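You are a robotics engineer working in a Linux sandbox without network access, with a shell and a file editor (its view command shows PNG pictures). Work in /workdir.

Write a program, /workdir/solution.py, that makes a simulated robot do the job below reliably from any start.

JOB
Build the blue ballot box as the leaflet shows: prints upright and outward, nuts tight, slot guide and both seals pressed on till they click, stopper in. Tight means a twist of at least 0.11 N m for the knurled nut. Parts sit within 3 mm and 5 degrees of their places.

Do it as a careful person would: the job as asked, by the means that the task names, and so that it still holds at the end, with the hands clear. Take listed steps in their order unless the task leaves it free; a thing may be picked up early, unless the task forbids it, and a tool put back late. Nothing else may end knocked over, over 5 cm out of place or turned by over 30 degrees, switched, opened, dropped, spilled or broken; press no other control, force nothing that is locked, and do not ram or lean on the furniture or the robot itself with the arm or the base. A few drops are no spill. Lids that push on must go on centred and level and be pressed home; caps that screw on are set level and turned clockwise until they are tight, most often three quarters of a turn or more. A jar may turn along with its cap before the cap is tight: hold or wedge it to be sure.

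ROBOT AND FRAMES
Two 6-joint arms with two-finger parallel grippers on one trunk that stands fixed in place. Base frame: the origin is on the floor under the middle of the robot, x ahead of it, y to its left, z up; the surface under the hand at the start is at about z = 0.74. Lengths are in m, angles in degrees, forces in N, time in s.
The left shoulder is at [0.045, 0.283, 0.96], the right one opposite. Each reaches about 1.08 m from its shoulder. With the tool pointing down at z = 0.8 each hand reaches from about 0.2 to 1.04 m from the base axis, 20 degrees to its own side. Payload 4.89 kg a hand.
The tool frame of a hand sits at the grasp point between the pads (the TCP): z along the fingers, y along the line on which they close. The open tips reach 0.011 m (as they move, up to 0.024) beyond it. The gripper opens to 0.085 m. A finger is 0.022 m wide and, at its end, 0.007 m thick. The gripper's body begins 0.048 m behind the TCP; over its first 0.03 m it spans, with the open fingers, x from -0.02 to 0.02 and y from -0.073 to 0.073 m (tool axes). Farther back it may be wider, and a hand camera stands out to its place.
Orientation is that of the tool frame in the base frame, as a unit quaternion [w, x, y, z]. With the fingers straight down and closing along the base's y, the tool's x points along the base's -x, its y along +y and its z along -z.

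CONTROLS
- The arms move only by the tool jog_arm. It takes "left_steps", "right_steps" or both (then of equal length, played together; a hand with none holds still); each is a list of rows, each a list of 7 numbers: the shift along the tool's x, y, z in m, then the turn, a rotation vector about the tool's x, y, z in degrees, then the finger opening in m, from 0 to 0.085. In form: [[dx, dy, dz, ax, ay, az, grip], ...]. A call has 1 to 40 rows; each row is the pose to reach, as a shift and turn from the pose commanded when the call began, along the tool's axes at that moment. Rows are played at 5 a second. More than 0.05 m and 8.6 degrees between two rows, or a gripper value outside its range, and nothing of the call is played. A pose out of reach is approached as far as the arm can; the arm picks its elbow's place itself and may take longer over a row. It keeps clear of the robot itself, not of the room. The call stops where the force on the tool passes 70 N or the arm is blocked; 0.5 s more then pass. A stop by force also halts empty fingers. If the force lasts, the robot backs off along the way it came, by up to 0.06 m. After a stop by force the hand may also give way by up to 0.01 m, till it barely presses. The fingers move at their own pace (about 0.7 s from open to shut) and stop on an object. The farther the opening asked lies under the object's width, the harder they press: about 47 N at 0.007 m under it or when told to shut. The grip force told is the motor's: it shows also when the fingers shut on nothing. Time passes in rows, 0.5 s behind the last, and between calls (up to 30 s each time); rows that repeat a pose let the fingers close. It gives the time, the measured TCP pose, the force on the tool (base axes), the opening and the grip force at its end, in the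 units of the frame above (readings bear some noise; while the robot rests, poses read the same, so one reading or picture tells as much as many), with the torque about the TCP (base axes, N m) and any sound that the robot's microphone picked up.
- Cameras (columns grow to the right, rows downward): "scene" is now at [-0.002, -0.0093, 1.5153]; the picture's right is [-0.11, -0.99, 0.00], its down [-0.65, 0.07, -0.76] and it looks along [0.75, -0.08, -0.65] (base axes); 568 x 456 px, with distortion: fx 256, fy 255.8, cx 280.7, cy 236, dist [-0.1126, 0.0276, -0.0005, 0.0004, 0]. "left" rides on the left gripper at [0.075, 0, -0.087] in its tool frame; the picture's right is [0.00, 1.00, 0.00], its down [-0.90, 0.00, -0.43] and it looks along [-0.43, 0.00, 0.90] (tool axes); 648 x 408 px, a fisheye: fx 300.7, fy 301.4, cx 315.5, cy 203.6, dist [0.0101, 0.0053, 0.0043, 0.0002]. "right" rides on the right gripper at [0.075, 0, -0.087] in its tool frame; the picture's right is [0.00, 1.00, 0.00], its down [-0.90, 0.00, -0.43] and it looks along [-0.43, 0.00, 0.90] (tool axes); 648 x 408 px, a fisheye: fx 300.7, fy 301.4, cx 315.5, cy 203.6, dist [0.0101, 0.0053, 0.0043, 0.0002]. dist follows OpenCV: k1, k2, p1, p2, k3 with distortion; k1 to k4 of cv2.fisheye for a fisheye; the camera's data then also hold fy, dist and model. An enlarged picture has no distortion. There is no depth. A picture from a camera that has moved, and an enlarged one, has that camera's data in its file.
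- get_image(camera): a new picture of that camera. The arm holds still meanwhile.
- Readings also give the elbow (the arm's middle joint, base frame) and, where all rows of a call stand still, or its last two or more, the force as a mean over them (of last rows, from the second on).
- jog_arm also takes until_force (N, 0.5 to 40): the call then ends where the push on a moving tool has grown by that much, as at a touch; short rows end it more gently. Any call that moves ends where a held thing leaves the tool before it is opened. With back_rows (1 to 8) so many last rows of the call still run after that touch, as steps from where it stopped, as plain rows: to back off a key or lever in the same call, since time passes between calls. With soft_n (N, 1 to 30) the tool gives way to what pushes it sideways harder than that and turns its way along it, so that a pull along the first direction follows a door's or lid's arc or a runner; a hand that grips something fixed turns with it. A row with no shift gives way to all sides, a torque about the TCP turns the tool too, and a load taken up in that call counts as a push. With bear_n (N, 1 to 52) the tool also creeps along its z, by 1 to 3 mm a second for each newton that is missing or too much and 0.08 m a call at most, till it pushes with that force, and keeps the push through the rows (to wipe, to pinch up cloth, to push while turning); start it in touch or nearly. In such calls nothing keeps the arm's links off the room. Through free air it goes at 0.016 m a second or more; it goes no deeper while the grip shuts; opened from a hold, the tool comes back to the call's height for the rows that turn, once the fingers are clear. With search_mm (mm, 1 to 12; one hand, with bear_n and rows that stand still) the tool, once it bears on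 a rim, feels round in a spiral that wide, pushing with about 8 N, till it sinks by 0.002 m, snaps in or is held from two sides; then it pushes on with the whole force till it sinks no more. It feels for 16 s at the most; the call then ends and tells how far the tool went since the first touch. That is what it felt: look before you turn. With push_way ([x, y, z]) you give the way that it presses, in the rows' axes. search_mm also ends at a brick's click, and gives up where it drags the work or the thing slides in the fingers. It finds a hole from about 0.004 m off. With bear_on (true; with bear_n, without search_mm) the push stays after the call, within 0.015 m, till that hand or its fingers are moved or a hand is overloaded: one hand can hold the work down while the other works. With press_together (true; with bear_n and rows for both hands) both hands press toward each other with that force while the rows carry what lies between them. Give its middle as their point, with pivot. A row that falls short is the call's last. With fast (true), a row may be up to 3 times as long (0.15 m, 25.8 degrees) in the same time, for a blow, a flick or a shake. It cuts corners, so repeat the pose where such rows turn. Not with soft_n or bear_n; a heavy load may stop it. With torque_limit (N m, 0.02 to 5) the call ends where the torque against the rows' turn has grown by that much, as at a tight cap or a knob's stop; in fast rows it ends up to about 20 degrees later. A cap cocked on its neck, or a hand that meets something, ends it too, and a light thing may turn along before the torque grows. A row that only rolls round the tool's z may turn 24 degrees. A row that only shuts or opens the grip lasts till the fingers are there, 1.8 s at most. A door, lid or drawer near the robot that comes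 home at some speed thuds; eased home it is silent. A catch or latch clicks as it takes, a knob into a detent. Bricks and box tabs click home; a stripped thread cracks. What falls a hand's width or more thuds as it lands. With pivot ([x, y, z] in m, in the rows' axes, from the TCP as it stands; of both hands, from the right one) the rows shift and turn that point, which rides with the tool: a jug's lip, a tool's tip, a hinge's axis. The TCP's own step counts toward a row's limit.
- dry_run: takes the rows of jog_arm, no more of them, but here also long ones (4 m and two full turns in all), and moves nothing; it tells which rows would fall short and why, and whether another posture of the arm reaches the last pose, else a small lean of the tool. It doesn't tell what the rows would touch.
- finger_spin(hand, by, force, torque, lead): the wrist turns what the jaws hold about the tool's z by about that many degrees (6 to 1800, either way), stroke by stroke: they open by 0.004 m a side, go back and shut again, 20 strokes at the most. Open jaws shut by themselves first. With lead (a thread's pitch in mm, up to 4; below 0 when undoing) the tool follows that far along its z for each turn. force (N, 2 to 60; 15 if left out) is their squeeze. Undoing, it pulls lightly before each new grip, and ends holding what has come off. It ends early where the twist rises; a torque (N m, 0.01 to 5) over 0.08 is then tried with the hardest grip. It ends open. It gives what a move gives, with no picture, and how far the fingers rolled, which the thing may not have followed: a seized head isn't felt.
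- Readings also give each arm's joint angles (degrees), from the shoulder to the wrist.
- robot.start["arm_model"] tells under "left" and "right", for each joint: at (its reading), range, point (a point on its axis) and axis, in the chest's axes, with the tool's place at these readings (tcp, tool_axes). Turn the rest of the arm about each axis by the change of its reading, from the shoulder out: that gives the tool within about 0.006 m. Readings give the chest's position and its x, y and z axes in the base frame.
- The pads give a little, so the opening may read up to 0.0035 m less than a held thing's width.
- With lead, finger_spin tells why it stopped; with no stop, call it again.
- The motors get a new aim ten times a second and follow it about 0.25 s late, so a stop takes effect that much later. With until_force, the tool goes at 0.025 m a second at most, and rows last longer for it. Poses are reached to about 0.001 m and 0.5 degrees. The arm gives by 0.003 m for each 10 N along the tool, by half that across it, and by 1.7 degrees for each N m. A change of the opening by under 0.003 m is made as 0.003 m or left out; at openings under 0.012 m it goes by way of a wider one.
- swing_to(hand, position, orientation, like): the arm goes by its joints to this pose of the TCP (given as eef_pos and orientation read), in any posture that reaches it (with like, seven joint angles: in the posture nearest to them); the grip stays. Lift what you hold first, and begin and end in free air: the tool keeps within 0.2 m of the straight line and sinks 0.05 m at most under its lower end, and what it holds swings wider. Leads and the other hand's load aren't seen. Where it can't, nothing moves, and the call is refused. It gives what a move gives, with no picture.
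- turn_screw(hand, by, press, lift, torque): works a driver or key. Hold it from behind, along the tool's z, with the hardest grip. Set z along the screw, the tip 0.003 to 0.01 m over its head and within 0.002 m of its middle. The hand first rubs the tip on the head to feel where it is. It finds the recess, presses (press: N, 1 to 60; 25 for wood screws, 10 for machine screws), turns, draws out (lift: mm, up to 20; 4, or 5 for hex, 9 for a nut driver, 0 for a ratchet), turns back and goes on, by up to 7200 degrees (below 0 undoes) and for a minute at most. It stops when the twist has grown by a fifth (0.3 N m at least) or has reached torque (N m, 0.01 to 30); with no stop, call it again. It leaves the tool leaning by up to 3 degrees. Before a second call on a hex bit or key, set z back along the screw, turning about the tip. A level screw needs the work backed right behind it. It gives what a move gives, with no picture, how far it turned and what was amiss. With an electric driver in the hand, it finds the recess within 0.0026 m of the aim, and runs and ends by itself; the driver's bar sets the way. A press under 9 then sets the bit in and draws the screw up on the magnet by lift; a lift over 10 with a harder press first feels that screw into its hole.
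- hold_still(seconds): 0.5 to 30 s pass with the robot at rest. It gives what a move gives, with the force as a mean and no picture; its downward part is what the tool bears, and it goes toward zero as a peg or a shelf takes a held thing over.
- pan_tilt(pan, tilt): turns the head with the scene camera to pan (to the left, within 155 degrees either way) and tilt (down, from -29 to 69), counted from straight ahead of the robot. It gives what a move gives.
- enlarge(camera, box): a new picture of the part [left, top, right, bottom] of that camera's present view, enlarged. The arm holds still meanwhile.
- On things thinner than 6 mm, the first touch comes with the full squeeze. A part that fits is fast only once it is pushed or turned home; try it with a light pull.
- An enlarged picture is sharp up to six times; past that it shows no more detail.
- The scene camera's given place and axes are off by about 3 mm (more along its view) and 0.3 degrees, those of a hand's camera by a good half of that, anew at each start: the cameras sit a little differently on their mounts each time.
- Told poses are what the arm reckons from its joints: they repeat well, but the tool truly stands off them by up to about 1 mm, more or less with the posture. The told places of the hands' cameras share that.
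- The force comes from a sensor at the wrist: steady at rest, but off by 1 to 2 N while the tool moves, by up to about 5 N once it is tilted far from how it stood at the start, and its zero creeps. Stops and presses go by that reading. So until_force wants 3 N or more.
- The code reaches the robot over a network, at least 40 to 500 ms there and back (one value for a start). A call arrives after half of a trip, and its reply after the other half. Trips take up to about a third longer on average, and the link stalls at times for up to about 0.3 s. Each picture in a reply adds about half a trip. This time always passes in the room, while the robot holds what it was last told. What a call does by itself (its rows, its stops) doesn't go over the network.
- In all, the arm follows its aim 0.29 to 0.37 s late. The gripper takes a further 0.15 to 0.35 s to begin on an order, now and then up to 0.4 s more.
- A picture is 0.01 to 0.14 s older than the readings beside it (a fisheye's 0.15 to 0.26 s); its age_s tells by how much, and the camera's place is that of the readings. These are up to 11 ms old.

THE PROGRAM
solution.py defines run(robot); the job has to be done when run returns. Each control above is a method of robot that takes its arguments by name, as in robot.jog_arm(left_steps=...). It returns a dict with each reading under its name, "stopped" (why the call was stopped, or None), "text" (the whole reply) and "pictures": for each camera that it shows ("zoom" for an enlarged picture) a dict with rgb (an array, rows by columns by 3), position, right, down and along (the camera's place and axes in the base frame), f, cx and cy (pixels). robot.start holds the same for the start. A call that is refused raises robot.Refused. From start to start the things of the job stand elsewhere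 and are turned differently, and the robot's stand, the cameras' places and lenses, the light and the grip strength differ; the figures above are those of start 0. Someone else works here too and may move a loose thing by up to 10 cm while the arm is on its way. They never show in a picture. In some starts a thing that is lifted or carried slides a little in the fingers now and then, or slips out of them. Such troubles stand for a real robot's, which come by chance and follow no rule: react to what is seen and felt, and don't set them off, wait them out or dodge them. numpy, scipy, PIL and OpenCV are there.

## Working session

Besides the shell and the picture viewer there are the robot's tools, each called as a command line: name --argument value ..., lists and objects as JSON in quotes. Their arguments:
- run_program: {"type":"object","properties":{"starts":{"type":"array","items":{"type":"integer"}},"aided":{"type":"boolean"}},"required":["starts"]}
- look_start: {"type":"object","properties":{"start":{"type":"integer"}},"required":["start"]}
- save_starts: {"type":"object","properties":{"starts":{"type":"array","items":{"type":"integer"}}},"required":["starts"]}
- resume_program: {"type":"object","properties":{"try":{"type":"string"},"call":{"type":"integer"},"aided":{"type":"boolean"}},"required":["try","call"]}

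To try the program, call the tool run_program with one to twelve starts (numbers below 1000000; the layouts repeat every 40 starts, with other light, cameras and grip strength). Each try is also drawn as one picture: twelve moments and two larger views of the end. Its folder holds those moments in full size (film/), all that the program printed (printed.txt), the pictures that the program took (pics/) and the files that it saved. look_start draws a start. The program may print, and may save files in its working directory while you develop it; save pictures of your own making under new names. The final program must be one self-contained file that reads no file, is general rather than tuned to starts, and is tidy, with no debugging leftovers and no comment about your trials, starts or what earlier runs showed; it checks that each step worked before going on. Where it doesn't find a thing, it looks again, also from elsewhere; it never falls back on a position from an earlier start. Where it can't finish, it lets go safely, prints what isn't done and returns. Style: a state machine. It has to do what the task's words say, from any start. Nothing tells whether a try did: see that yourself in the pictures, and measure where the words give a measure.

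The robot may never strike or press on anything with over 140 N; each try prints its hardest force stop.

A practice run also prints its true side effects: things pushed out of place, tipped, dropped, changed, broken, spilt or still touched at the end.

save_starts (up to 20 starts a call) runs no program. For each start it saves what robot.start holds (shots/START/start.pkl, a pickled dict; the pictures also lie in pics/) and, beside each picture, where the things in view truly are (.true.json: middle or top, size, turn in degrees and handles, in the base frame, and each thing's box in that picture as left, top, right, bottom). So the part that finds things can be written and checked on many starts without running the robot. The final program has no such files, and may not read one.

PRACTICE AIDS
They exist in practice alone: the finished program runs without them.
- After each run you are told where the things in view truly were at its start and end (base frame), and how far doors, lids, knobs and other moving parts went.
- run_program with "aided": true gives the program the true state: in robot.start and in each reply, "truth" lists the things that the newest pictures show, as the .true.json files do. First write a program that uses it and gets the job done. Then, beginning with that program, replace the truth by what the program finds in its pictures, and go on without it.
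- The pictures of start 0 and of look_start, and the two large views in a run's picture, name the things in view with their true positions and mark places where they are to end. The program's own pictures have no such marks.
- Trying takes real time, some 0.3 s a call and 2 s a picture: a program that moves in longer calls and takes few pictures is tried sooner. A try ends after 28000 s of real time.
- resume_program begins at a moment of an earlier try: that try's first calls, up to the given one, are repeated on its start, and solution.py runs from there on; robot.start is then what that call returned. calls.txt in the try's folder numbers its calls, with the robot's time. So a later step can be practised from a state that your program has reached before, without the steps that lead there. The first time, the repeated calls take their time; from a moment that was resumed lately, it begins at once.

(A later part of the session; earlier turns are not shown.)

```bash
cd /workdir && ls dev && wc -l dev/p*.py && cat dev/build.sh
```

```text
build.sh
debug.py
e1.py
e10.py
e11.py
e12.py
e2.py
e3.py
e4.py
e5.py
e6.py
e7.py
e8.py
e9.py
fake.py
kin.py
layouts.py
lib0.py
meas.py
mont.py
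p1_geom.py
p2_shapes.py
p3_vision.py
p4_find.py
p5_arm.py
p6_bench.py
p7_plan.py
p8_skills.py
p9_job.py
resume.sh
tools.py
  207 dev/p1_geom.py
   79 dev/p2_shapes.py
  208 dev/p3_vision.py
  119 dev/p4_find.py
  242 dev/p5_arm.py
  201 dev/p6_bench.py
  136 dev/p7_plan.py
  394 dev/p8_skills.py
  126 dev/p9_job.py
 1712 total
#!/bin/sh
# usage: build.sh [extra files]
cd /workdir && cat dev/p[0-9]_*.py "$@" > solution.py && python3 -c "import ast;ast.parse(open('solution.py').read())"
```

```bash
cd /workdir && cat dev/p1_geom.py dev/p2_shapes.py
```

```text
"""Builds the blue ballot box with two arms and their hand cameras.

The right hand fits every part. The left hand fetches the panels and passes them over.
Parts are found by colour or shape, then measured by fitting their edges in enlarged pictures.
Poses are 4 x 4 matrices in the base frame; lengths are in m, angles in degrees.
"""
import collections
import enum
import functools
import itertools

import cv2
import numpy as np
from scipy.spatial import ConvexHull
from scipy.spatial.transform import Rotation

# ---------------------------------------------------------------- poses

MM = 0.001
TABLE = 0.74
UP = np.array([0.0, 0.0, 1.0])


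def at(x=0.0, y=0.0, z=0.0):
    T = np.eye(4)
    T[:3, 3] = x, y, z
    return T


def turned(rotvec):
    T = np.eye(4)
    T[:3, :3] = cv2.Rodrigues(np.radians(np.asarray(rotvec, float)))[0]
    return T


def rx(angle):
    return turned([angle, 0, 0])


def ry(angle):
    return turned([0, angle, 0])


def rz(angle):
    return turned([0, 0, angle])


def inv(T):
    out = np.eye(4)
    out[:3, :3] = T[:3, :3].T
    out[:3, 3] = -T[:3, :3].T @ T[:3, 3]
    return out


def apply(T, points):
    return np.asarray(points, float) @ T[:3, :3].T + T[:3, 3]


def norm(v):
    return np.linalg.norm(v, axis=-1)


def unit(v):
    return v / np.maximum(norm(v), 1e-12)[..., None]


def rotvec_of(T):
    return Rotation.from_matrix(T[:3, :3]).as_rotvec(degrees=True)


def nudge(step):
    """The pose made of a shift (first three numbers) and a rotation vector (last three)."""
    return at(*step[:3]) @ turned(step[3:])


def site(x=0.0, y=0.0, z=0.0, turn=0.0):
    """A pose from a place in mm and a turn about z."""
    return at(x * MM, y * MM, z * MM) @ rz(turn)


def yaw_of(T):
    return np.degrees(np.arctan2(T[1, 0], T[0, 0]))


def lean_of(T):
    return np.degrees(np.arccos(np.clip(T[2, 2], -1, 1)))


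def angle_between(A, B):
    return norm(rotvec_of(inv(A) @ B))


def apart(A, B):
    return norm(A[:3, 3] - B[:3, 3])


def wrap(angle, period=360.0):
    return (angle + period / 2) % period - period / 2


DOWN = ry(180)


def pointing(yaw, tilt=0.0):
    """A tool that points down, then swung by tilt away from its camera's side."""
    return rz(yaw) @ ry(-tilt) @ DOWN


# ---------------------------------------------------------------- solids

class Solid:
    """A convex body: its faces hide things, and its edges show in pictures."""

    def __init__(self, points):
        self.points = np.asarray(points, float)
        hull = ConvexHull(self.points)
        normals = hull.equations[:, :3]
        edges = [(*np.delete(hull.simplices[i], k), i, j)
                 for i, near in enumerate(hull.neighbors) for k, j in enumerate(near)
                 if j > i and normals[i] @ normals[j] < 1 - 1e-7]
        a, b, i, j = np.array(edges).T
        self.a, self.b, self.n1, self.n2 = self.points[a], self.points[b], normals[i], normals[j]
        self.planes = np.unique(np.round(hull.equations, 7), axis=0)
        self.low, self.high = self.points.min(0), self.points.max(0)

    def edges(self, eye):
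        """The ends of the outline's edges and the sharp creases seen from eye."""
        f1 = ((eye - self.a) * self.n1).sum(1) > 0
        f2 = ((eye - self.a) * self.n2).sum(1) > 0
        seen = (f1 != f2) | (f1 & f2 & ((self.n1 * self.n2).sum(1) < 0.8))
        return self.a[seen], self.b[seen]

    def hides(self, points, eye, grow):
        """Which sight lines from points to eye pass through the body grown by that much."""
        start = points @ self.planes[:, :3].T + self.planes[:, 3] - grow
        end = self.planes[:, :3] @ eye + self.planes[:, 3] - grow
        rise = end - start
        cross = -start / np.where(np.abs(rise) < 1e-12, 1e-12, rise)
        enter = np.where(rise < 0, cross, 0).max(1).clip(0)
        leave = np.where(rise >= 0, cross, 1).min(1).clip(None, 1)
        return enter < leave


def block(x, y, z):
    """A box from ranges in mm; a single number means plus and minus that."""
    spans = [s if isinstance(s, tuple) else (-s, s) for s in (x, y, z)]
    return Solid(np.array(list(itertools.product(*spans))) * MM)


def circle(radius, z, x=0.0, y=0.0, sides=32):
    a = np.linspace(0, 2 * np.pi, sides + 1)
    return np.stack([x + radius * np.cos(a), y + radius * np.sin(a), np.full_like(a, z)], 1) * MM


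def lathe(profile, x=0.0, y=0.0, sides=32):
    """A round body from (radius, height) pairs in mm."""
    return Solid(np.vstack([circle(r, z, x, y, sides)[1:] for r, z in profile]))


def rectangle(x, y, z):
    (x0, x1), (y0, y1) = [s if isinstance(s, tuple) else (-s, s) for s in (x, y)]
    return np.array([[x0, y0, z], [x1, y0, z], [x1, y1, z], [x0, y1, z], [x0, y0, z]]) * MM


class Shape:
    """A part's model: solids, and further lines that show on it, such as the rims of holes."""

    def __init__(self, solids, lines=(), bulk=None):
        self.solids, self.lines = list(solids), list(lines)
        self.points = np.vstack([s.points for s in self.solids] + self.lines)
        self.low, self.high = self.points.min(0), self.points.max(0)
        self.corners = np.array(list(itertools.product(*zip(self.low, self.high))))
        bulk = bulk or self.solids
        self.middles = np.array([(s.low + s.high) / 2 for s in bulk])
        self.halves = np.array([(s.high - s.low) / 2 for s in bulk])

    def moved(self, T):
        return Shape([Solid(apply(T, s.points)) for s in self.solids], [apply(T, line) for line in self.lines])

    def boxes(self, pose):
        """Its bulk as rows of middle, half sizes and axes."""
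        axes = np.tile(pose[:3, :3].T.ravel(), (len(self.middles), 1))
        return np.hstack([apply(pose, self.middles), self.halves, axes])


def extents(boxes):
    """How far boxes reach from their middles along the base frame's axes."""
    return np.abs(boxes[:, 6:].reshape(-1, 3, 3) * boxes[:, 3:6, None]).sum(1)


def clearance(first, second):
    """The gap between two sets of boxes, capped at 5 cm; negative where they overlap."""
    if not len(first) or not len(second):
        return 0.05
    spread = np.abs(first[:, None, :3] - second[None, :, :3]) - extents(first)[:, None] - extents(second)[None]
    i, j = np.nonzero(spread.max(2) < 0.05)
    if not len(i):
        return 0.05
    a, b = first[i], second[j]
    A, B = a[:, 6:].reshape(-1, 3, 3), b[:, 6:].reshape(-1, 3, 3)
    crosses = np.cross(A[:, :, None], B[:, None]).reshape(-1, 9, 3)
    crosses = np.where(norm(crosses)[..., None] > 1e-3, unit(crosses), A[:, :1])
    axes = np.concatenate([A, B, crosses], 1)
    gaps = (np.abs(axes @ (b[:, :3] - a[:, :3])[..., None])
            - np.abs(axes @ A.transpose(0, 2, 1)) @ a[:, 3:6, None]
            - np.abs(axes @ B.transpose(0, 2, 1)) @ b[:, 3:6, None])
    return float(min(0.05, gaps.max(1).min()))


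# ---------------------------------------------------------------- the parts, in mm from their feet

FLOOR, RIM, POST_HIGH, PANEL_HIGH, PLATE, SLOT_Y = 10.0, 16.0, 110.0, 109.0, 4.0, -32.0
SIGNS = [(1, 1), (-1, 1), (-1, -1), (1, -1)]
CORNERS = [(90 * i, 65 * j) for i, j in SIGNS]
ROD_TIPS = [152.4, 137.5, 152.4, 137.5]


def rod(corner, foot):
    tip = ROD_TIPS[corner]
    return lathe([(2.5, foot), (2.5, tip - 1.4), (1.5, tip)], *CORNERS[corner], sides=16)


def post_block(i, j):
    rings = [(2.15, 11, 0), (2.15, 11, POST_HIGH - 2), (3.35, 10, POST_HIGH)]
    return Solid(np.vstack([rectangle((a * i, b * i), (a * j, b * j), z) for a, b, z in rings]))


def panel(half):
    rim = [(half - 2.6, 0), (half, 2.6), (half, PANEL_HIGH - 2.6), (half - 2.6, PANEL_HIGH)]
    return Shape([Solid(np.array([(i * x, y, z) for x, z in rim for i in (-1, 1) for y in (-1.5, 1.5)]) * MM)])


def handle():
    bar = apply(at(0, 14 * MM, 34.8 * MM) @ ry(90), lathe([(4.5, -32), (4.5, 32)], sides=16).points)
    return [Solid(bar)] + [lathe([(4.5, PLATE), (4.5, 30)], x, 14, sides=16) for x in (-40, 40)]


RODS = [rod(k, RIM) for k in range(4)]
WALLS = [wall for s in (-1, 1) for wall in (block((101.7 * s, 105.6 * s), 80.6, (0, RIM)),
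                                            block(105.6, (76.7 * s, 80.6 * s), (0, RIM)))]
BASE = Shape([block(105.6, 80.6, (0, RIM))] + RODS, [rectangle(101.7, 76.7, RIM)],
             [block(105.6, 80.6, (0, FLOOR))] + WALLS + RODS)
FINISHED = Shape([block(105.6, 80.6, (0, 162))])
POST = Shape([post_block(i, j) for i, j in SIGNS] + [lathe([(6, 0), (6, POST_HIGH)])],
             [circle(3, POST_HIGH)], [block(11, 11, (0, POST_HIGH))])
WINDOW, PRINTED = panel(58), panel(83)
TOP = Shape([block(105.5, 80.5, (0, PLATE))] + handle(),
            [circle(3.15, PLATE, x, y) for x, y in CORNERS] + [rectangle(51.2, (SLOT_Y - 8, SLOT_Y + 8), PLATE)],
            [block(105.5, 80.5, (0, PLATE)), block(45, (9, 19), (PLATE, 39.5))])
NUT = Shape([lathe([(9.75, 4.45), (9.75, 13.3), (9.05, 14.05)]), lathe([(7.05, 0), (7.05, 4.45)])],
            [circle(2.85, 14.05)])
SEAL = Shape([lathe([(8, 0), (8, 15.05), (6, 17.1)])])
GUIDE = Shape([block(55, 14, (7, 19)), block(50.3, 7.4, (0, 7))], [rectangle(45, 4, 19)])
STOPPER = Shape([block(50, 9, (10, 13.2)), block(16.8, 5.8, (13.2, 28)), block(44.2, 3.5, (0, 10))])
HOLDER = Shape([block(110, 25, (0, 10))], bulk=[block(110, 25, (0, 10)), block(87, 3, (10, 42))])
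RACK = Shape([block(75, 75, (0, 8)), block((30, 50), 75, (8, 29)), block((-50, -30), 75, (8, 29))])
STAND = Shape([block(55, 20, (0, 5)), block(54, 12, (5, 17))], [rectangle(46, 4.3, 17)])


def finger_tip(gap):
    """How far the tips reach beyond the grasp point at that opening."""
    return -0.0323 + np.sqrt(0.05715 ** 2 - (gap / 2 - 0.005) ** 2)


def pad_outlines(gap):
    """The edges of both pads that stand out against the table in the hand's own picture."""
    y, z = gap / 2 / MM, finger_tip(gap) / MM
    ends = [[(-10.7, y, z - 34), (-10.7, y, z - 4)], [(-7, y, z), (7, y, z)],
            [(11.3, y + 1, z - 1.15), (11.3, y + 5.5, z - 1.15)], [(11.3, y + 6.4, z - 4), (11.3, y + 6.4, z - 11)]]
    return [np.array(line) * [MM, s * MM, MM] for line in ends for s in (-1, 1)]


@functools.lru_cache(None)
def hand_at(opening):
    """The hand at that opening in mm; its first four boxes are the fingers."""
    y, z = opening / 2, finger_tip(opening * MM) / MM
    pairs = [(11, y, y + 6.5, z - 38, z), (8, y + 6, y + 14, z - 43, z - 4.5),
             (16, y + 1, y + 33, z - 58, z - 41), (20, 6, max(67, y + 33), -95, z - 56)]
    seen = [block(x, (s * inner, s * outer), (back, front)) for x, inner, outer, back, front in pairs for s in (-1, 1)]
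    seen += [block(20, 42, (-100, -47))]
    behind = [block(38, 38, (-290, -100)), block((30, 98), 17, (-118, -80)), block((-56, -30), 17, (-120, -82))]
    return Shape(seen, bulk=seen + behind)


def hand_shape(gap):
    return hand_at(round(gap / MM))
```

```bash
cd /workdir && cat dev/p5_arm.py
```

```text
# ---------------------------------------------------------------- the arms

UPPER_ARM, FOREARM, WRIST_LINK, WRIST_SIDE, HAND_LONG = 0.425, 0.392, 0.1, 0.134, 0.242
WIDE = 0.085
WRIST = Shape([block(38, 38, (-290, -190))])


class Trouble(Exception):
    """A step didn't work out; missed is the thing that wasn't where it should be, if any."""

    def __init__(self, text, missed=None):
        super().__init__(text)
        self.missed = missed


def rod_box(a, b, radius):
    along = unit(b - a)
    flat = unit(np.cross(UP, along))
    return np.concatenate([(a + b) / 2, [norm(b - a) / 2 + radius, radius, radius], along, flat, np.cross(along, flat)])


class Arm:
    """One arm with its gripper and camera."""

    def __init__(self, robot, name):
        self.robot, self.name = robot, name
        start = robot.start
        self.side = 1 if name == "left" else -1
        self.shoulder = np.add(start["chest position"], start["arm_model"][name]["point"][0])
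        self.lens = start["pictures"][name]
        self.load, self.hold = None, None
        self.heard = []
        self.read(start)
        self.aim = self.pose
        self.mount = inv(self.pose) @ camera_of(self.lens)
        self.mount_error, self.trust = np.eye(4), 0.0
        self.grip = WIDE

    def read(self, reply):
        w, x, y, z = reply[self.name + "_orientation"]
        self.pose = at(*reply[self.name + "_eef_pos"])
        self.pose[:3, :3] = Rotation.from_quat([x, y, z, w]).as_matrix()
        self.gap = reply[self.name + "_finger_gap"]
        self.force = np.array(reply.get(self.name + "_mean force", reply[self.name + "_contact_force"]))
        self.heard += [line for line in reply.get("text", "").splitlines() if line.startswith("heard")]
        if self.load:
            self.load.pose = self.pose @ self.hold
        return reply

    def wrist(self, position, z):
        """The wrist's centre, the way of the link that leads to it, and the arm plane's normal."""
        centre = position - HAND_LONG * z
        x, y = (centre - self.shoulder)[:2]
        heading = np.arctan2(y, x) + self.side * np.arcsin(min(1.0, WRIST_SIDE / np.hypot(x, y)))
        normal = np.array([-np.sin(heading), np.cos(heading), 0.0])
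        return centre, unit(np.cross(z, normal)), normal

    def twist(self, T):
        """The angle of the last joint at that pose."""
        link = self.wrist(T[:3, 3], T[:3, 2])[1]
        return np.degrees(np.arctan2(-link @ T[:3, 1], -link @ T[:3, 0]))

    def tool(self, position, z, twist):
        link = self.wrist(position, z)[1]
        T = at(*position)
        T[:3, :3] = np.stack([-link, np.cross(link, z), z], 1)
        return T @ rz(-twist)

    def slack(self, T):
        """How much farther the arm could stretch at that pose."""
        centre, link, normal = self.wrist(T[:3, 3], T[:3, 2])
        return UPPER_ARM + FOREARM - norm(np.cross(centre - WRIST_LINK * link - self.shoulder, normal))

    def links(self, T):
        """Boxes round the forearm and the wrist at that pose."""
        centre, link, normal = self.wrist(T[:3, 3], T[:3, 2])
        knee = centre - WRIST_LINK * link
        end = knee + self.side * WRIST_SIDE * normal
        span = min(norm(end - self.shoulder), UPPER_ARM + FOREARM)
        way = unit(end - self.shoulder)
        along = (UPPER_ARM ** 2 - FOREARM ** 2 + span ** 2) / (2 * span)
        elbow = self.shoulder + along * way + np.sqrt(max(0.0, UPPER_ARM ** 2 - along ** 2)) * np.cross(way, normal)
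        return np.array([rod_box(elbow, end, 0.045), rod_box(end, knee, 0.05), rod_box(knee, centre, 0.05)])

    def body(self, T, gap):
        """Boxes round the arm's end, the hand and what it holds at that pose."""
        load = [self.load.shape.boxes(T @ self.hold)] if self.load else []
        return np.vstack([self.links(T), hand_shape(gap).boxes(T)] + load)

    def strain(self, poses, gap, obstacles):
        """How awkward these poses are for the hand; infinite where it can't take them."""
        slack = min(self.slack(T) for T in poses)
        twist = max(abs(self.twist(T)) for T in poses) if slack > 4 * MM else np.inf
        if twist > 172:
            return np.inf
        hand = [hand_shape(gap).boxes(T) for T in poses]
        fingers = np.vstack([boxes[:4] for boxes in hand])
        rest = np.vstack([boxes[4:] for boxes in hand] + [self.links(T) for T in poses])
        cost = twist / 400 + max(0, 1 - slack / 0.025)
        for boxes, least, ample in ((fingers, MM, 8 * MM), (rest, 5 * MM, 20 * MM)):
            room = clearance(boxes, obstacles)
            if min(room, (boxes[:, 2] - extents(boxes)[:, 2]).min() - TABLE) < least:
                return np.inf
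            cost += 2 * max(0, 1 - room / ample)
        return cost

    def space(self, T):
        """Boxes that the other arm has to keep out of while this one is at that pose."""
        wrist = np.vstack([self.links(T), WRIST.boxes(T)])
        wrist[:, 3:6] += 0.035
        return np.vstack([wrist, self.body(T, self.gap)])

    def within_reach(self, T):
        """The pose, drawn toward the shoulder as far as the reach asks."""
        while self.slack(T) < 3 * MM:
            T = at(*unit((self.shoulder - T[:3, 3]) * [1, 1, 0]) * 4 * MM) @ T
        return T

    def line(self, a, b, step=0.04):
        """Poses from a to b along a straight line, with the last joint turning within its range."""
        ta, tb = self.twist(a), self.twist(b)
        swing = np.degrees(np.arccos(np.clip(a[:3, 2] @ b[:3, 2], -1, 1)))
        count = int(max(apart(a, b) / step, np.hypot(swing, abs(tb - ta) + 60 * apart(a, b)) / 7.5)) + 1
        return [self.tool(a[:3, 3] + s * (b - a)[:3, 3], unit(a[:3, 2] + s * (b - a)[:3, 2]), ta + s * (tb - ta))
                for s in np.arange(1, count + 1) / count]

    def play(self, poses, **options):
        """Moves through these poses; gives the last reply."""
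        for first in range(0, len(poses), 20):
            batch = poses[first:first + 20]
            steps = [inv(self.aim) @ T for T in batch]
            rows = [[*map(float, T[:3, 3]), *map(float, rotvec_of(T)), float(self.grip)] for T in steps]
            reply = self.read(self.robot.jog_arm(**{self.name + "_steps": rows}, **options))
            if "hand out of reach" in reply["text"]:
                self.aim = self.pose
                raise Trouble(f"the {self.name} hand can't get there")
            self.aim = self.pose if reply["stopped"] else batch[-1]
            if reply["stopped"]:
                break
        return reply

    def route(self, goal, obstacles):
        """The lowest free way to the goal: straight, or up, over and down."""
        gap = self.gap if self.load else max(self.gap, self.grip)

        def room(T):
            return clearance(self.body(T, gap), obstacles)

        def free(a, b, margin):
            return all(room(self.within_reach(T)) > margin for T in self.line(a, b, 0.025))

        start = self.aim
        if free(start, goal, 12 * MM):
            return [goal]
        for height in np.arange(min(start[2, 3], goal[2, 3]), 1.2, 0.02):
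            a, b = (self.within_reach(at(z=max(0.0, height - T[2, 3])) @ T) for T in (start, goal))
            if (min(room(a), room(b)) > 20 * MM and free(a, b, 20 * MM)
                    and all(free(T, up, min(room(T), 8 * MM) - 4 * MM) for T, up in ((start, a), (goal, b)))):
                return [a, b, goal]
        raise Trouble(f"the {self.name} hand has no free way")

    def travel(self, goal, obstacles):
        path, last = [], self.aim
        for stop in self.route(goal, obstacles):
            if apart(last, stop) > MM or angle_between(last, stop) > 0.5:
                path += [self.within_reach(T) for T in self.line(last, stop)] + [stop]
            last = stop
        self.arrive(path + [goal])

    def shift(self, goal, step=0.02):
        """A short straight move in free air."""
        self.arrive(self.line(self.aim, goal, step) + [goal] * 2)

    def arrive(self, path):
        stopped = self.play(path)["stopped"]
        if not stopped and apart(self.pose, self.aim) > 2.5 * MM:
            self.aim = self.pose
            stopped = self.play(self.line(self.aim, path[-1]) + path[-1:])["stopped"]
        self.check_load()
        if stopped or apart(self.pose, path[-1]) > 6 * MM:
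            raise Trouble(f"the {self.name} hand was held up on its way")

    def fingers(self, grip):
        self.grip = grip
        self.play([self.aim] * 2)

    def grips(self, width):
        """Whether the fingers have stopped on something of about that width."""
        return max(0.5 * width, width - 4 * MM) < self.gap < width + 3 * MM

    def clicked(self):
        """Whether a catch was heard to take, and not to let go since."""
        sounds = [word for line in self.heard for word in line.replace(",", " ").split() if word in ("snap", "click", "pop")]
        return bool(sounds) and sounds[-1] != "pop"

    def check_load(self):
        if self.load and not self.grips(self.load.width):
            lost, self.load = self.load, None
            raise Trouble(f"the {lost.kind} has left the fingers", lost)

    def sink(self, depths, force):
        """Goes straight down by these depths till it meets that force; tells if it did."""
        met = self.play([at(z=-depth) @ self.aim for depth in depths], until_force=force)["stopped"]
        self.check_load()
        return bool(met)

    def roll(self, angle, sinking=0.0, **options):
        """Turns the hand about its own axis; tells if it was stopped."""
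        steps = np.linspace(0, 1, int(abs(angle) / 23) + 2)
        return bool(self.play([self.aim @ at(z=sinking * s) @ rz(angle * s) for s in steps], **options)["stopped"])

    def view(self, points, margin=12):
        """An enlarged picture of the region where these points lie."""
        local = apply(inv(self.pose @ self.mount), points)
        angle = np.arctan2(norm(local[:, :2]), local[:, 2])
        uv = unit(local[:, :2]) * angle[:, None] * self.lens["f"] + [self.lens["cx"], self.lens["cy"]]
        size = np.array(self.lens["rgb"].shape[1::-1])
        low, high = np.clip(uv.min(0) - margin, 0, size), np.clip(uv.max(0) + margin, 0, size)
        half = np.clip((high - low).max() / 2, 54, size.min() / 2)
        middle = np.clip((low + high) / 2, half, size - half)
        box = [int(v) for v in (*(middle - half), *(middle + half))]
        picture = self.robot.enlarge(camera=self.name, box=box)["pictures"]["zoom"]
        view = View(picture, self.pose @ self.mount_error @ inv(self.pose) @ camera_of(picture))
        view.screens = [(hand_shape(self.gap), self.pose)]
        return view

    def sighting(self, point, distance, yaw, tilt):
        """The pose from which the camera has that point just above its fingers."""
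        T = pointing(yaw, tilt)
        return at(*(point - apply(T @ self.mount @ rx(9), [0, 0, distance]))) @ T

    def calibrate(self):
        """Finds how the camera truly sits from where the open fingers show."""
        pads = Shape([], [apply(inv(self.mount), line) for line in pad_outlines(self.gap)])
        camera = self.pose @ self.mount
        view = self.view(apply(camera, pads.points))
        view.screens = []
        seen, share = locate([view], pads, camera, [2 * MM, 2 * MM, 3.5 * MM, 0.15, 0.15, 0.15], tries=8)
        if share > self.trust:
            self.mount_error, self.trust = self.mount @ inv(seen) @ self.pose @ self.mount_error, share
```

```bash
cd /workdir && cat dev/p6_bench.py dev/p7_plan.py
```

```text
# ---------------------------------------------------------------- the things on the table

COUNTS = {"base": 1, "top": 1, "rack": 1, "post": 4, "guide": 1, "stopper": 1, "stand": 1, "seal": 2, "nut": 4}
PANELS = ("window", "printed")
ROUND = ("nut", "seal")
WORK_DEPTH = 0.47
BACKDROP = Shape([block((0, 300), 900, (50, 300))])
CLUTTER = Shape([block(250, (0, 500), (0, 68))])


class Thing:
    def __init__(self, kind, pose, carrier=None):
        self.kind, self.shape, self.pose, self.carrier = kind, SHAPES[kind], pose, carrier
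        self.fitted = False
        self.width = 0.0

    def boxes(self):
        return self.shape.boxes(self.pose)

    def spread(self, scale=1.0):
        """How far a fit may take it from where it is thought to be."""
        if self.kind in ROUND:
            return RESTING * [scale, scale, 1, 1, 1, 0.01]
        if self.kind in PANELS:
            return RESTING * [0.5 * scale, 0.5 * scale, 1, 2, 1, 0.5 * scale]
        if lean_of(self.pose) > 45:
            return np.array([2 * MM * scale, 0.5 * MM, 2 * MM * scale, 2, 1.5 * scale, 0.2])
        return RESTING * [scale, scale, 1, 6 if self.kind == "stopper" else 1, 1, scale]


class Bench:
    """What is known of the table and the things on it."""

    def __init__(self):
        self.things = []
        self.edge = MAP_CORNER[0]
        self.last_seen = {}

    def all(self, kind):
        return [thing for thing in self.things if thing.kind == kind]

    def one(self, kind):
        return self.all(kind)[0]

    def loose(self, kind):
        return [thing for thing in self.all(kind) if not thing.fitted]

    def add(self, kind, pose, carrier=None):
        self.things.append(Thing(kind, pose, carrier))
        return self.things[-1]

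    def forget(self, thing):
        self.things.remove(thing)
        self.last_seen[thing.kind] = thing.pose[:2, 3]

    def with_riders(self, thing):
        """The thing and all that it carries."""
        return [thing] + [each for rider in self.things if rider.carrier is thing for each in self.with_riders(rider)]

    def move(self, thing, pose):
        """Sets a thing's pose; what it carries and what it is fitted to go along."""
        change = pose @ inv(thing.pose)
        while thing.fitted:
            thing = thing.carrier
        for each in self.with_riders(thing):
            each.pose = change @ each.pose

    def boxes(self, *without):
        """Boxes round the things, and round what stands behind the work and to the left of it."""
        around = [BACKDROP.boxes(at(self.edge + WORK_DEPTH, 0, TABLE))]
        around += [CLUTTER.boxes(at(self.edge + 0.25, rack.pose[1, 3] + 0.17, TABLE)) for rack in self.all("rack")]
        return np.vstack(around + [thing.boxes() for thing in self.things if thing not in without])

    def screens(self, *without):
        return [(thing.shape, thing.pose) for thing in self.things if thing not in without]

    def root(self, thing):
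        return self.root(thing.carrier) if thing.carrier else thing

    def find_moved(self, root, view):
        """Looks for a carrier with all that it carries within 12 cm of its place; tells if it is elsewhere."""
        family = self.with_riders(root)
        shape = Shape([solid for thing in family for solid in thing.shape.moved(inv(root.pose) @ thing.pose).solids])
        spread, screens = RESTING * [5, 5, 1, 1, 1, 8], self.screens(*family)
        shifts = [(x, y) for x in range(-120, 121, 40) for y in range(-120, 121, 40) if np.hypot(x, y) < 130]
        pose, share = max((locate([view], shape, site(x, y) @ root.pose, spread, screens, 1) for x, y in shifts),
                          key=lambda fit: fit[1])
        moved = share > 0.45 and (apart(pose, root.pose) > 4 * MM or angle_between(pose, root.pose) > 3)
        if moved:
            self.move(root, pose)
        return moved

    def missing(self):
        return [kind for kind, count in COUNTS.items() if len(self.all(kind)) < count]

    def survey(self, views):
        """Finds in these views what isn't known yet."""
        for kind in self.missing():
            for pose, share in find(kind, views, self.screens(), self.edge):
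                taken = kind != "stand" and any(apart(pose, thing.pose) < 0.018 for thing in self.things)
                if share > (0.42 if kind == "nut" else 0.55) and not taken and kind in self.missing():
                    self.add(kind, pose)
                    self.last_seen.pop(kind, None)
        if self.all("rack") and not self.all("window"):
            for slot, kind in zip(RACK_SLOTS, RACK_PANELS):
                pose = self.one("rack").pose @ slot
                self.add(kind, pose @ rz(180 * (pose[1, 0] > 0)), self.one("rack"))
        if len(self.loose("post")) == 4 and not self.all("holder"):
            feet = np.array([post.pose[:3, 3] for post in self.all("post")])
            way = np.linalg.svd(feet - feet.mean(0))[2][0]
            guess = at(*feet.mean(0)[:2], TABLE) @ rz(np.degrees(np.arctan2(way[1], way[0])))
            holder = self.add("holder", best_fit(views, HOLDER, [(guess, RESTING * [2, 2, 1, 1, 1, 1])], self.screens())[0])
            for post in self.all("post"):
                post.carrier = holder


# ---------------------------------------------------------------- grips and seats

Grip = collections.namedtuple("Grip", "pose width cost")
STAND_OFF = 0.07
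SPARE = 14 * MM
HANDOVER_INSET = 55


def pinches(width, low, high, sites, tilts=(0, 10, 20, 30, 40), cost=0.0):
    """Grips across y at these sites of a part, with the pads covering the heights low to high (mm)."""
    grips = []
    for tilt in tilts:
        slope, aside = np.radians(abs(tilt)), 0.15 * tilt
        inset = ((high - low) / 2 - (10 - abs(aside)) * np.sin(slope)) / np.cos(slope)
        tool = site(z=(high + low) / 2) @ pointing(0, tilt) @ site(-aside, 0, inset) @ at(z=-finger_tip(width * MM))
        grips += [Grip(T @ tool, width * MM, cost + abs(tilt) / 30) for T in sites]
    return grips


def all_round(step, T=np.eye(4)):
    return [T @ rz(turn) for turn in range(0, 360, step)]


RIM_SITES = [T for turn, y in ((0, 78.7), (90, 103.7), (180, 78.7), (270, 103.7)) for x in (-30, 0, 30)
             for T in all_round(180, rz(turn) @ site(x, y))]
GRIPS = {
    "base": pinches(3.9, FLOOR + 1.5, RIM, RIM_SITES, (0, -10, 10)),
    "rack": pinches(20, 12, 29, [T for x in (-40, 40) for T in all_round(180, site(x, -65, 0, 90))], (0, 15, 30)),
    "post": pinches(22, 84, 110, all_round(90)),
    "window": pinches(3, 88, 109, [site(14 - 58)], (40, 30, 50)),
    "printed": pinches(3, 88, 109, [site(14 - 83)], (40, 30, 50)),
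    "top": [grip for roll in (0, 12, -12, 24, -24)
            for grip in pinches(9, -15, 15, all_round(180, site(0, 14, 35) @ rx(roll)), (0, 10, 20, 30), abs(roll) / 20)],
    "nut": pinches(19.5, 3.5, 14, all_round(15)),
    "seal": pinches(16, 3.5, 15, all_round(15)),
    "guide": pinches(28, 9, 19, all_round(180)),
    "stopper": pinches(11.6, 14.5, 28, all_round(180))
    + pinches(33.6, 0, 0, [T for s in (-1, 1) for T in all_round(180, site(0, s, 22) @ rx(-45 * s) @ rz(90))], (0,), 2),
}
LIFTS = {"base": 0, "rack": 0, "post": 0.045, "window": 0.035, "printed": 0.035, "top": 0.03, "nut": 0.025,
         "seal": 0.025, "guide": 0.025, "stopper": 0.03}


def taking_over(kind):
    """The right hand's grip on a panel, near enough to one end for its camera to see that edge."""
    return pinches(3, 88, 109, [site(SHAPES[kind].high[0] / MM - HANDOVER_INSET, turn=180)], (0,))[0]


def approach(T):
    """The poses that a hand passes when it comes to T along its fingers."""
    return [T @ at(z=-d) for d in (0, 0.02, 0.045, STAND_OFF)]


class Seat:
    """Where a part belongs on its host, and how far above that it enters and first comes to rest (mm)."""

    def __init__(self, kind, host, pose, symmetry, entry, rest=0.0, corner=None):
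        self.kind, self.host, self.pose, self.symmetry, self.corner = kind, host, pose, symmetry, corner
        self.entry, self.rest = entry * MM, rest * MM
        self.hover = self.entry + (12 if corner is None else 22) * MM
        self.part = None
        self.done = False

    def poses(self, bench):
        return all_round(self.symmetry, bench.one(self.host).pose @ self.pose)

    def way(self, pose):
        """The part's poses from over the seat down into it."""
        return [at(z=self.hover) @ pose, at(z=self.rest) @ pose]


def box_seats():
    deck = FLOOR + POST_HIGH
    over = deck + PLATE
    rods = [(k, *CORNERS[k], ROD_TIPS[k]) for k in (0, 2, 1, 3)]
    seats = [Seat("post", "base", site(x, y, FLOOR), 90, tip - FLOOR) for k, x, y, tip in rods]
    seats += [Seat("window", "base", rz(turn) @ site(0, -90, FLOOR), 180, POST_HIGH) for turn in (90, 270)]
    seats += [Seat("printed", "base", rz(turn) @ site(0, -65, FLOOR), 360, POST_HIGH) for turn in (0, 180)]
    seats += [Seat("top", "base", site(z=deck), 180, max(ROD_TIPS) - deck)]
    seats += [Seat("nut", "base", site(x, y, over), 45, tip - over, 5, k) for k, x, y, tip in rods]
    seats += [Seat("seal", "base", site(x, y, tip - 9.2), 45, 9.2, 1.1, k) for k, x, y, tip in rods[:2]]
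    seats += [Seat("guide", "top", site(0, SLOT_Y, PLATE - 7), 180, 7, 1.2)]
    return seats + [Seat("stopper", "guide", site(z=9), 180, 10)]


# ---------------------------------------------------------------- planning

def way_strain(arm, way, tool, width, obstacles):
    """How awkward it is to carry a part along that way and let go at its end; tool is the hand's pose on it."""
    poses = [pose @ tool for pose in way]
    return arm.strain(poses[:-1] + approach(poses[-1]), width + 8 * MM, obstacles) if way else 0.0


def best_grip(arm, thing, ways, here, there):
    """The easiest grip that takes the thing from among the boxes here along one of the ways among those there."""
    best, choice, easiest_way = np.inf, None, 0.0
    for grip in sorted(GRIPS[thing.kind], key=lambda grip: grip.cost):
        if grip.cost + easiest_way >= best:
            break
        T = thing.pose @ grip.pose
        taking = grip.cost + arm.strain(approach(T) + [at(z=LIFTS[thing.kind]) @ T], grip.width + SPARE, here)
        if taking + easiest_way < best:
            costs = [way_strain(arm, way, grip.pose, grip.width, there) for way in ways]
            if taking + min(costs) < best:
                best, choice, easiest_way = taking + min(costs), (grip, ways[np.argmin(costs)]), 0.8 * min(costs)
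    return choice


def sliding(start, goal, step=0.01):
    """Poses along the table from start to goal."""
    shift, turn = (goal - start)[:3, 3], wrap(yaw_of(goal) - yaw_of(start))
    count = int(max(norm(shift) / step, abs(turn) * 0.002 / step)) + 1
    return [at(*shift * s) @ start @ rz(turn * s) for s in np.arange(1, count + 1) / count]


def swept(shape, start, goal):
    return np.vstack([shape.boxes(T) for T in sliding(start, goal, 0.015)])


def slides(pose, distance, turn, step):
    """Poses round this one within that distance and turn, each with its cost, the nearest first."""
    line = step * np.arange(-int(distance / step), int(distance / step) + 1)
    moves = [(np.hypot(x, y) + 0.002 * abs(a), x, y, a) for x in line for y in line for a in range(-turn, turn + 1, 5)
             if np.hypot(x, y) <= distance]
    return ((cost, at(x, y) @ pose @ rz(a)) for cost, x, y, a in sorted(moves))


def can_slide(bench, thing, goal, fixtures):
    """Whether the thing stays on the table and keeps off the fixtures on its way to the goal."""
    margin = min(8 * MM, clearance(thing.boxes(), fixtures) - MM)
    return (apply(goal, thing.shape.corners)[:, 0].min() > bench.edge + 0.01
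            and clearance(swept(thing.shape, thing.pose, goal), fixtures) > margin)


def can_build(arm, seats, pose, margin):
    """Whether the arm, pointing down, can work at every rod and side of a base that stands there."""
    if any(arm.slack(pose @ site(x, y, 200) @ DOWN) < margin for x, y in CORNERS):
        return False
    for seat in seats:
        if seat.kind in PANELS:
            tools = [seat.way(T)[0] @ taking_over(seat.kind).pose for T in all_round(seat.symmetry, pose @ seat.pose)]
            if not any(arm.slack(T) > margin and abs(arm.twist(T)) < 172 - 600 * margin for T in tools):
                return False
    return True


def small_parts(bench):
    return [thing for kind in ("nut", "seal", "guide", "stopper") for thing in bench.loose(kind)]


def base_place(bench, arm, seats):
    """Where to build: where the base stands, or else the place in reach that is easiest to slide it to."""
    base = bench.one("base")
    if can_build(arm, seats, base.pose, 8 * MM):
        return base.pose
    small = small_parts(bench)
    fixtures = bench.boxes(base, *small)
    best, choice = np.inf, None
    for cost, pose in slides(base.pose, 0.24, 45, 0.012):
        if cost >= best:
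            break
        if can_build(arm, seats, pose, 14 * MM) and can_slide(bench, base, pose, fixtures):
            path = swept(BASE, base.pose, pose)
            cost += 0.03 * sum(clearance(path, thing.boxes()) < 8 * MM for thing in small)
            if cost < best:
                best, choice = cost, pose
    if choice is None:
        raise Trouble("there is no room for the base within reach")
    return choice


def rack_place(bench, arm):
    """Where the rack has to stand for its panels to be in reach, with as small a move as will do."""
    rack = bench.one("rack")
    family = bench.with_riders(rack)
    panels = [thing for thing in family if thing.kind == "printed"]

    def in_reach(pose, margin):
        tools = [[pose @ inv(rack.pose) @ thing.pose @ grip.pose for grip in GRIPS[thing.kind]] for thing in panels]
        return all(any(arm.slack(T) > margin for T in options) for options in tools)

    if in_reach(rack.pose, 7 * MM):
        return rack.pose
    fixtures = bench.boxes(*family, *small_parts(bench))
    for margin in (16 * MM, 9 * MM):
        for _, pose in slides(rack.pose, 0.042, 25, 0.007):
            if in_reach(pose, margin) and can_slide(bench, rack, pose, fixtures):
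                return pose
    raise Trouble("the panels are out of reach")


def in_the_way(bench, arm, goal):
    """A small part that lies where the base has to go, or that the finished box would shut in."""
    base = bench.one("base")
    path, box = swept(BASE, base.pose, goal), FINISHED.boxes(goal)
    for thing in small_parts(bench):
        if goal is not base.pose and clearance(path, thing.boxes()) < 8 * MM:
            return thing
        now, later = bench.boxes(thing), np.vstack([bench.boxes(thing, base), box])
        if not best_grip(arm, thing, [[]], later, later) and best_grip(arm, thing, [[]], now, now):
            return thing
    return None


def free_places(bench, arm, thing, avoid, count=4):
    """Poses for the thing on free spots of the table, the nearest first."""
    others = bench.boxes(thing)
    height = TABLE - apply(thing.pose, thing.shape.points)[:, 2].min()
    spots = [(x, y) for x in np.arange(bench.edge + 0.05, bench.edge + 0.4, 0.025) for y in np.arange(-0.72, 0.3, 0.025)]
    places = []
    for spot in sorted(spots, key=lambda spot: norm(spot - thing.pose[:2, 3])):
        pose = at(*(spot - thing.pose[:2, 3]), height) @ thing.pose
        boxes = thing.shape.boxes(pose)
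        if (arm.slack(at(*spot, TABLE + 0.1) @ DOWN) > 0.03 and (boxes[:, 0] - extents(boxes)[:, 0]).min() > bench.edge + 0.02
                and clearance(boxes, others) > 0.03 and clearance(boxes, avoid) >= 0.05):
            places.append(pose)
            if len(places) == count:
                break
    return places
```

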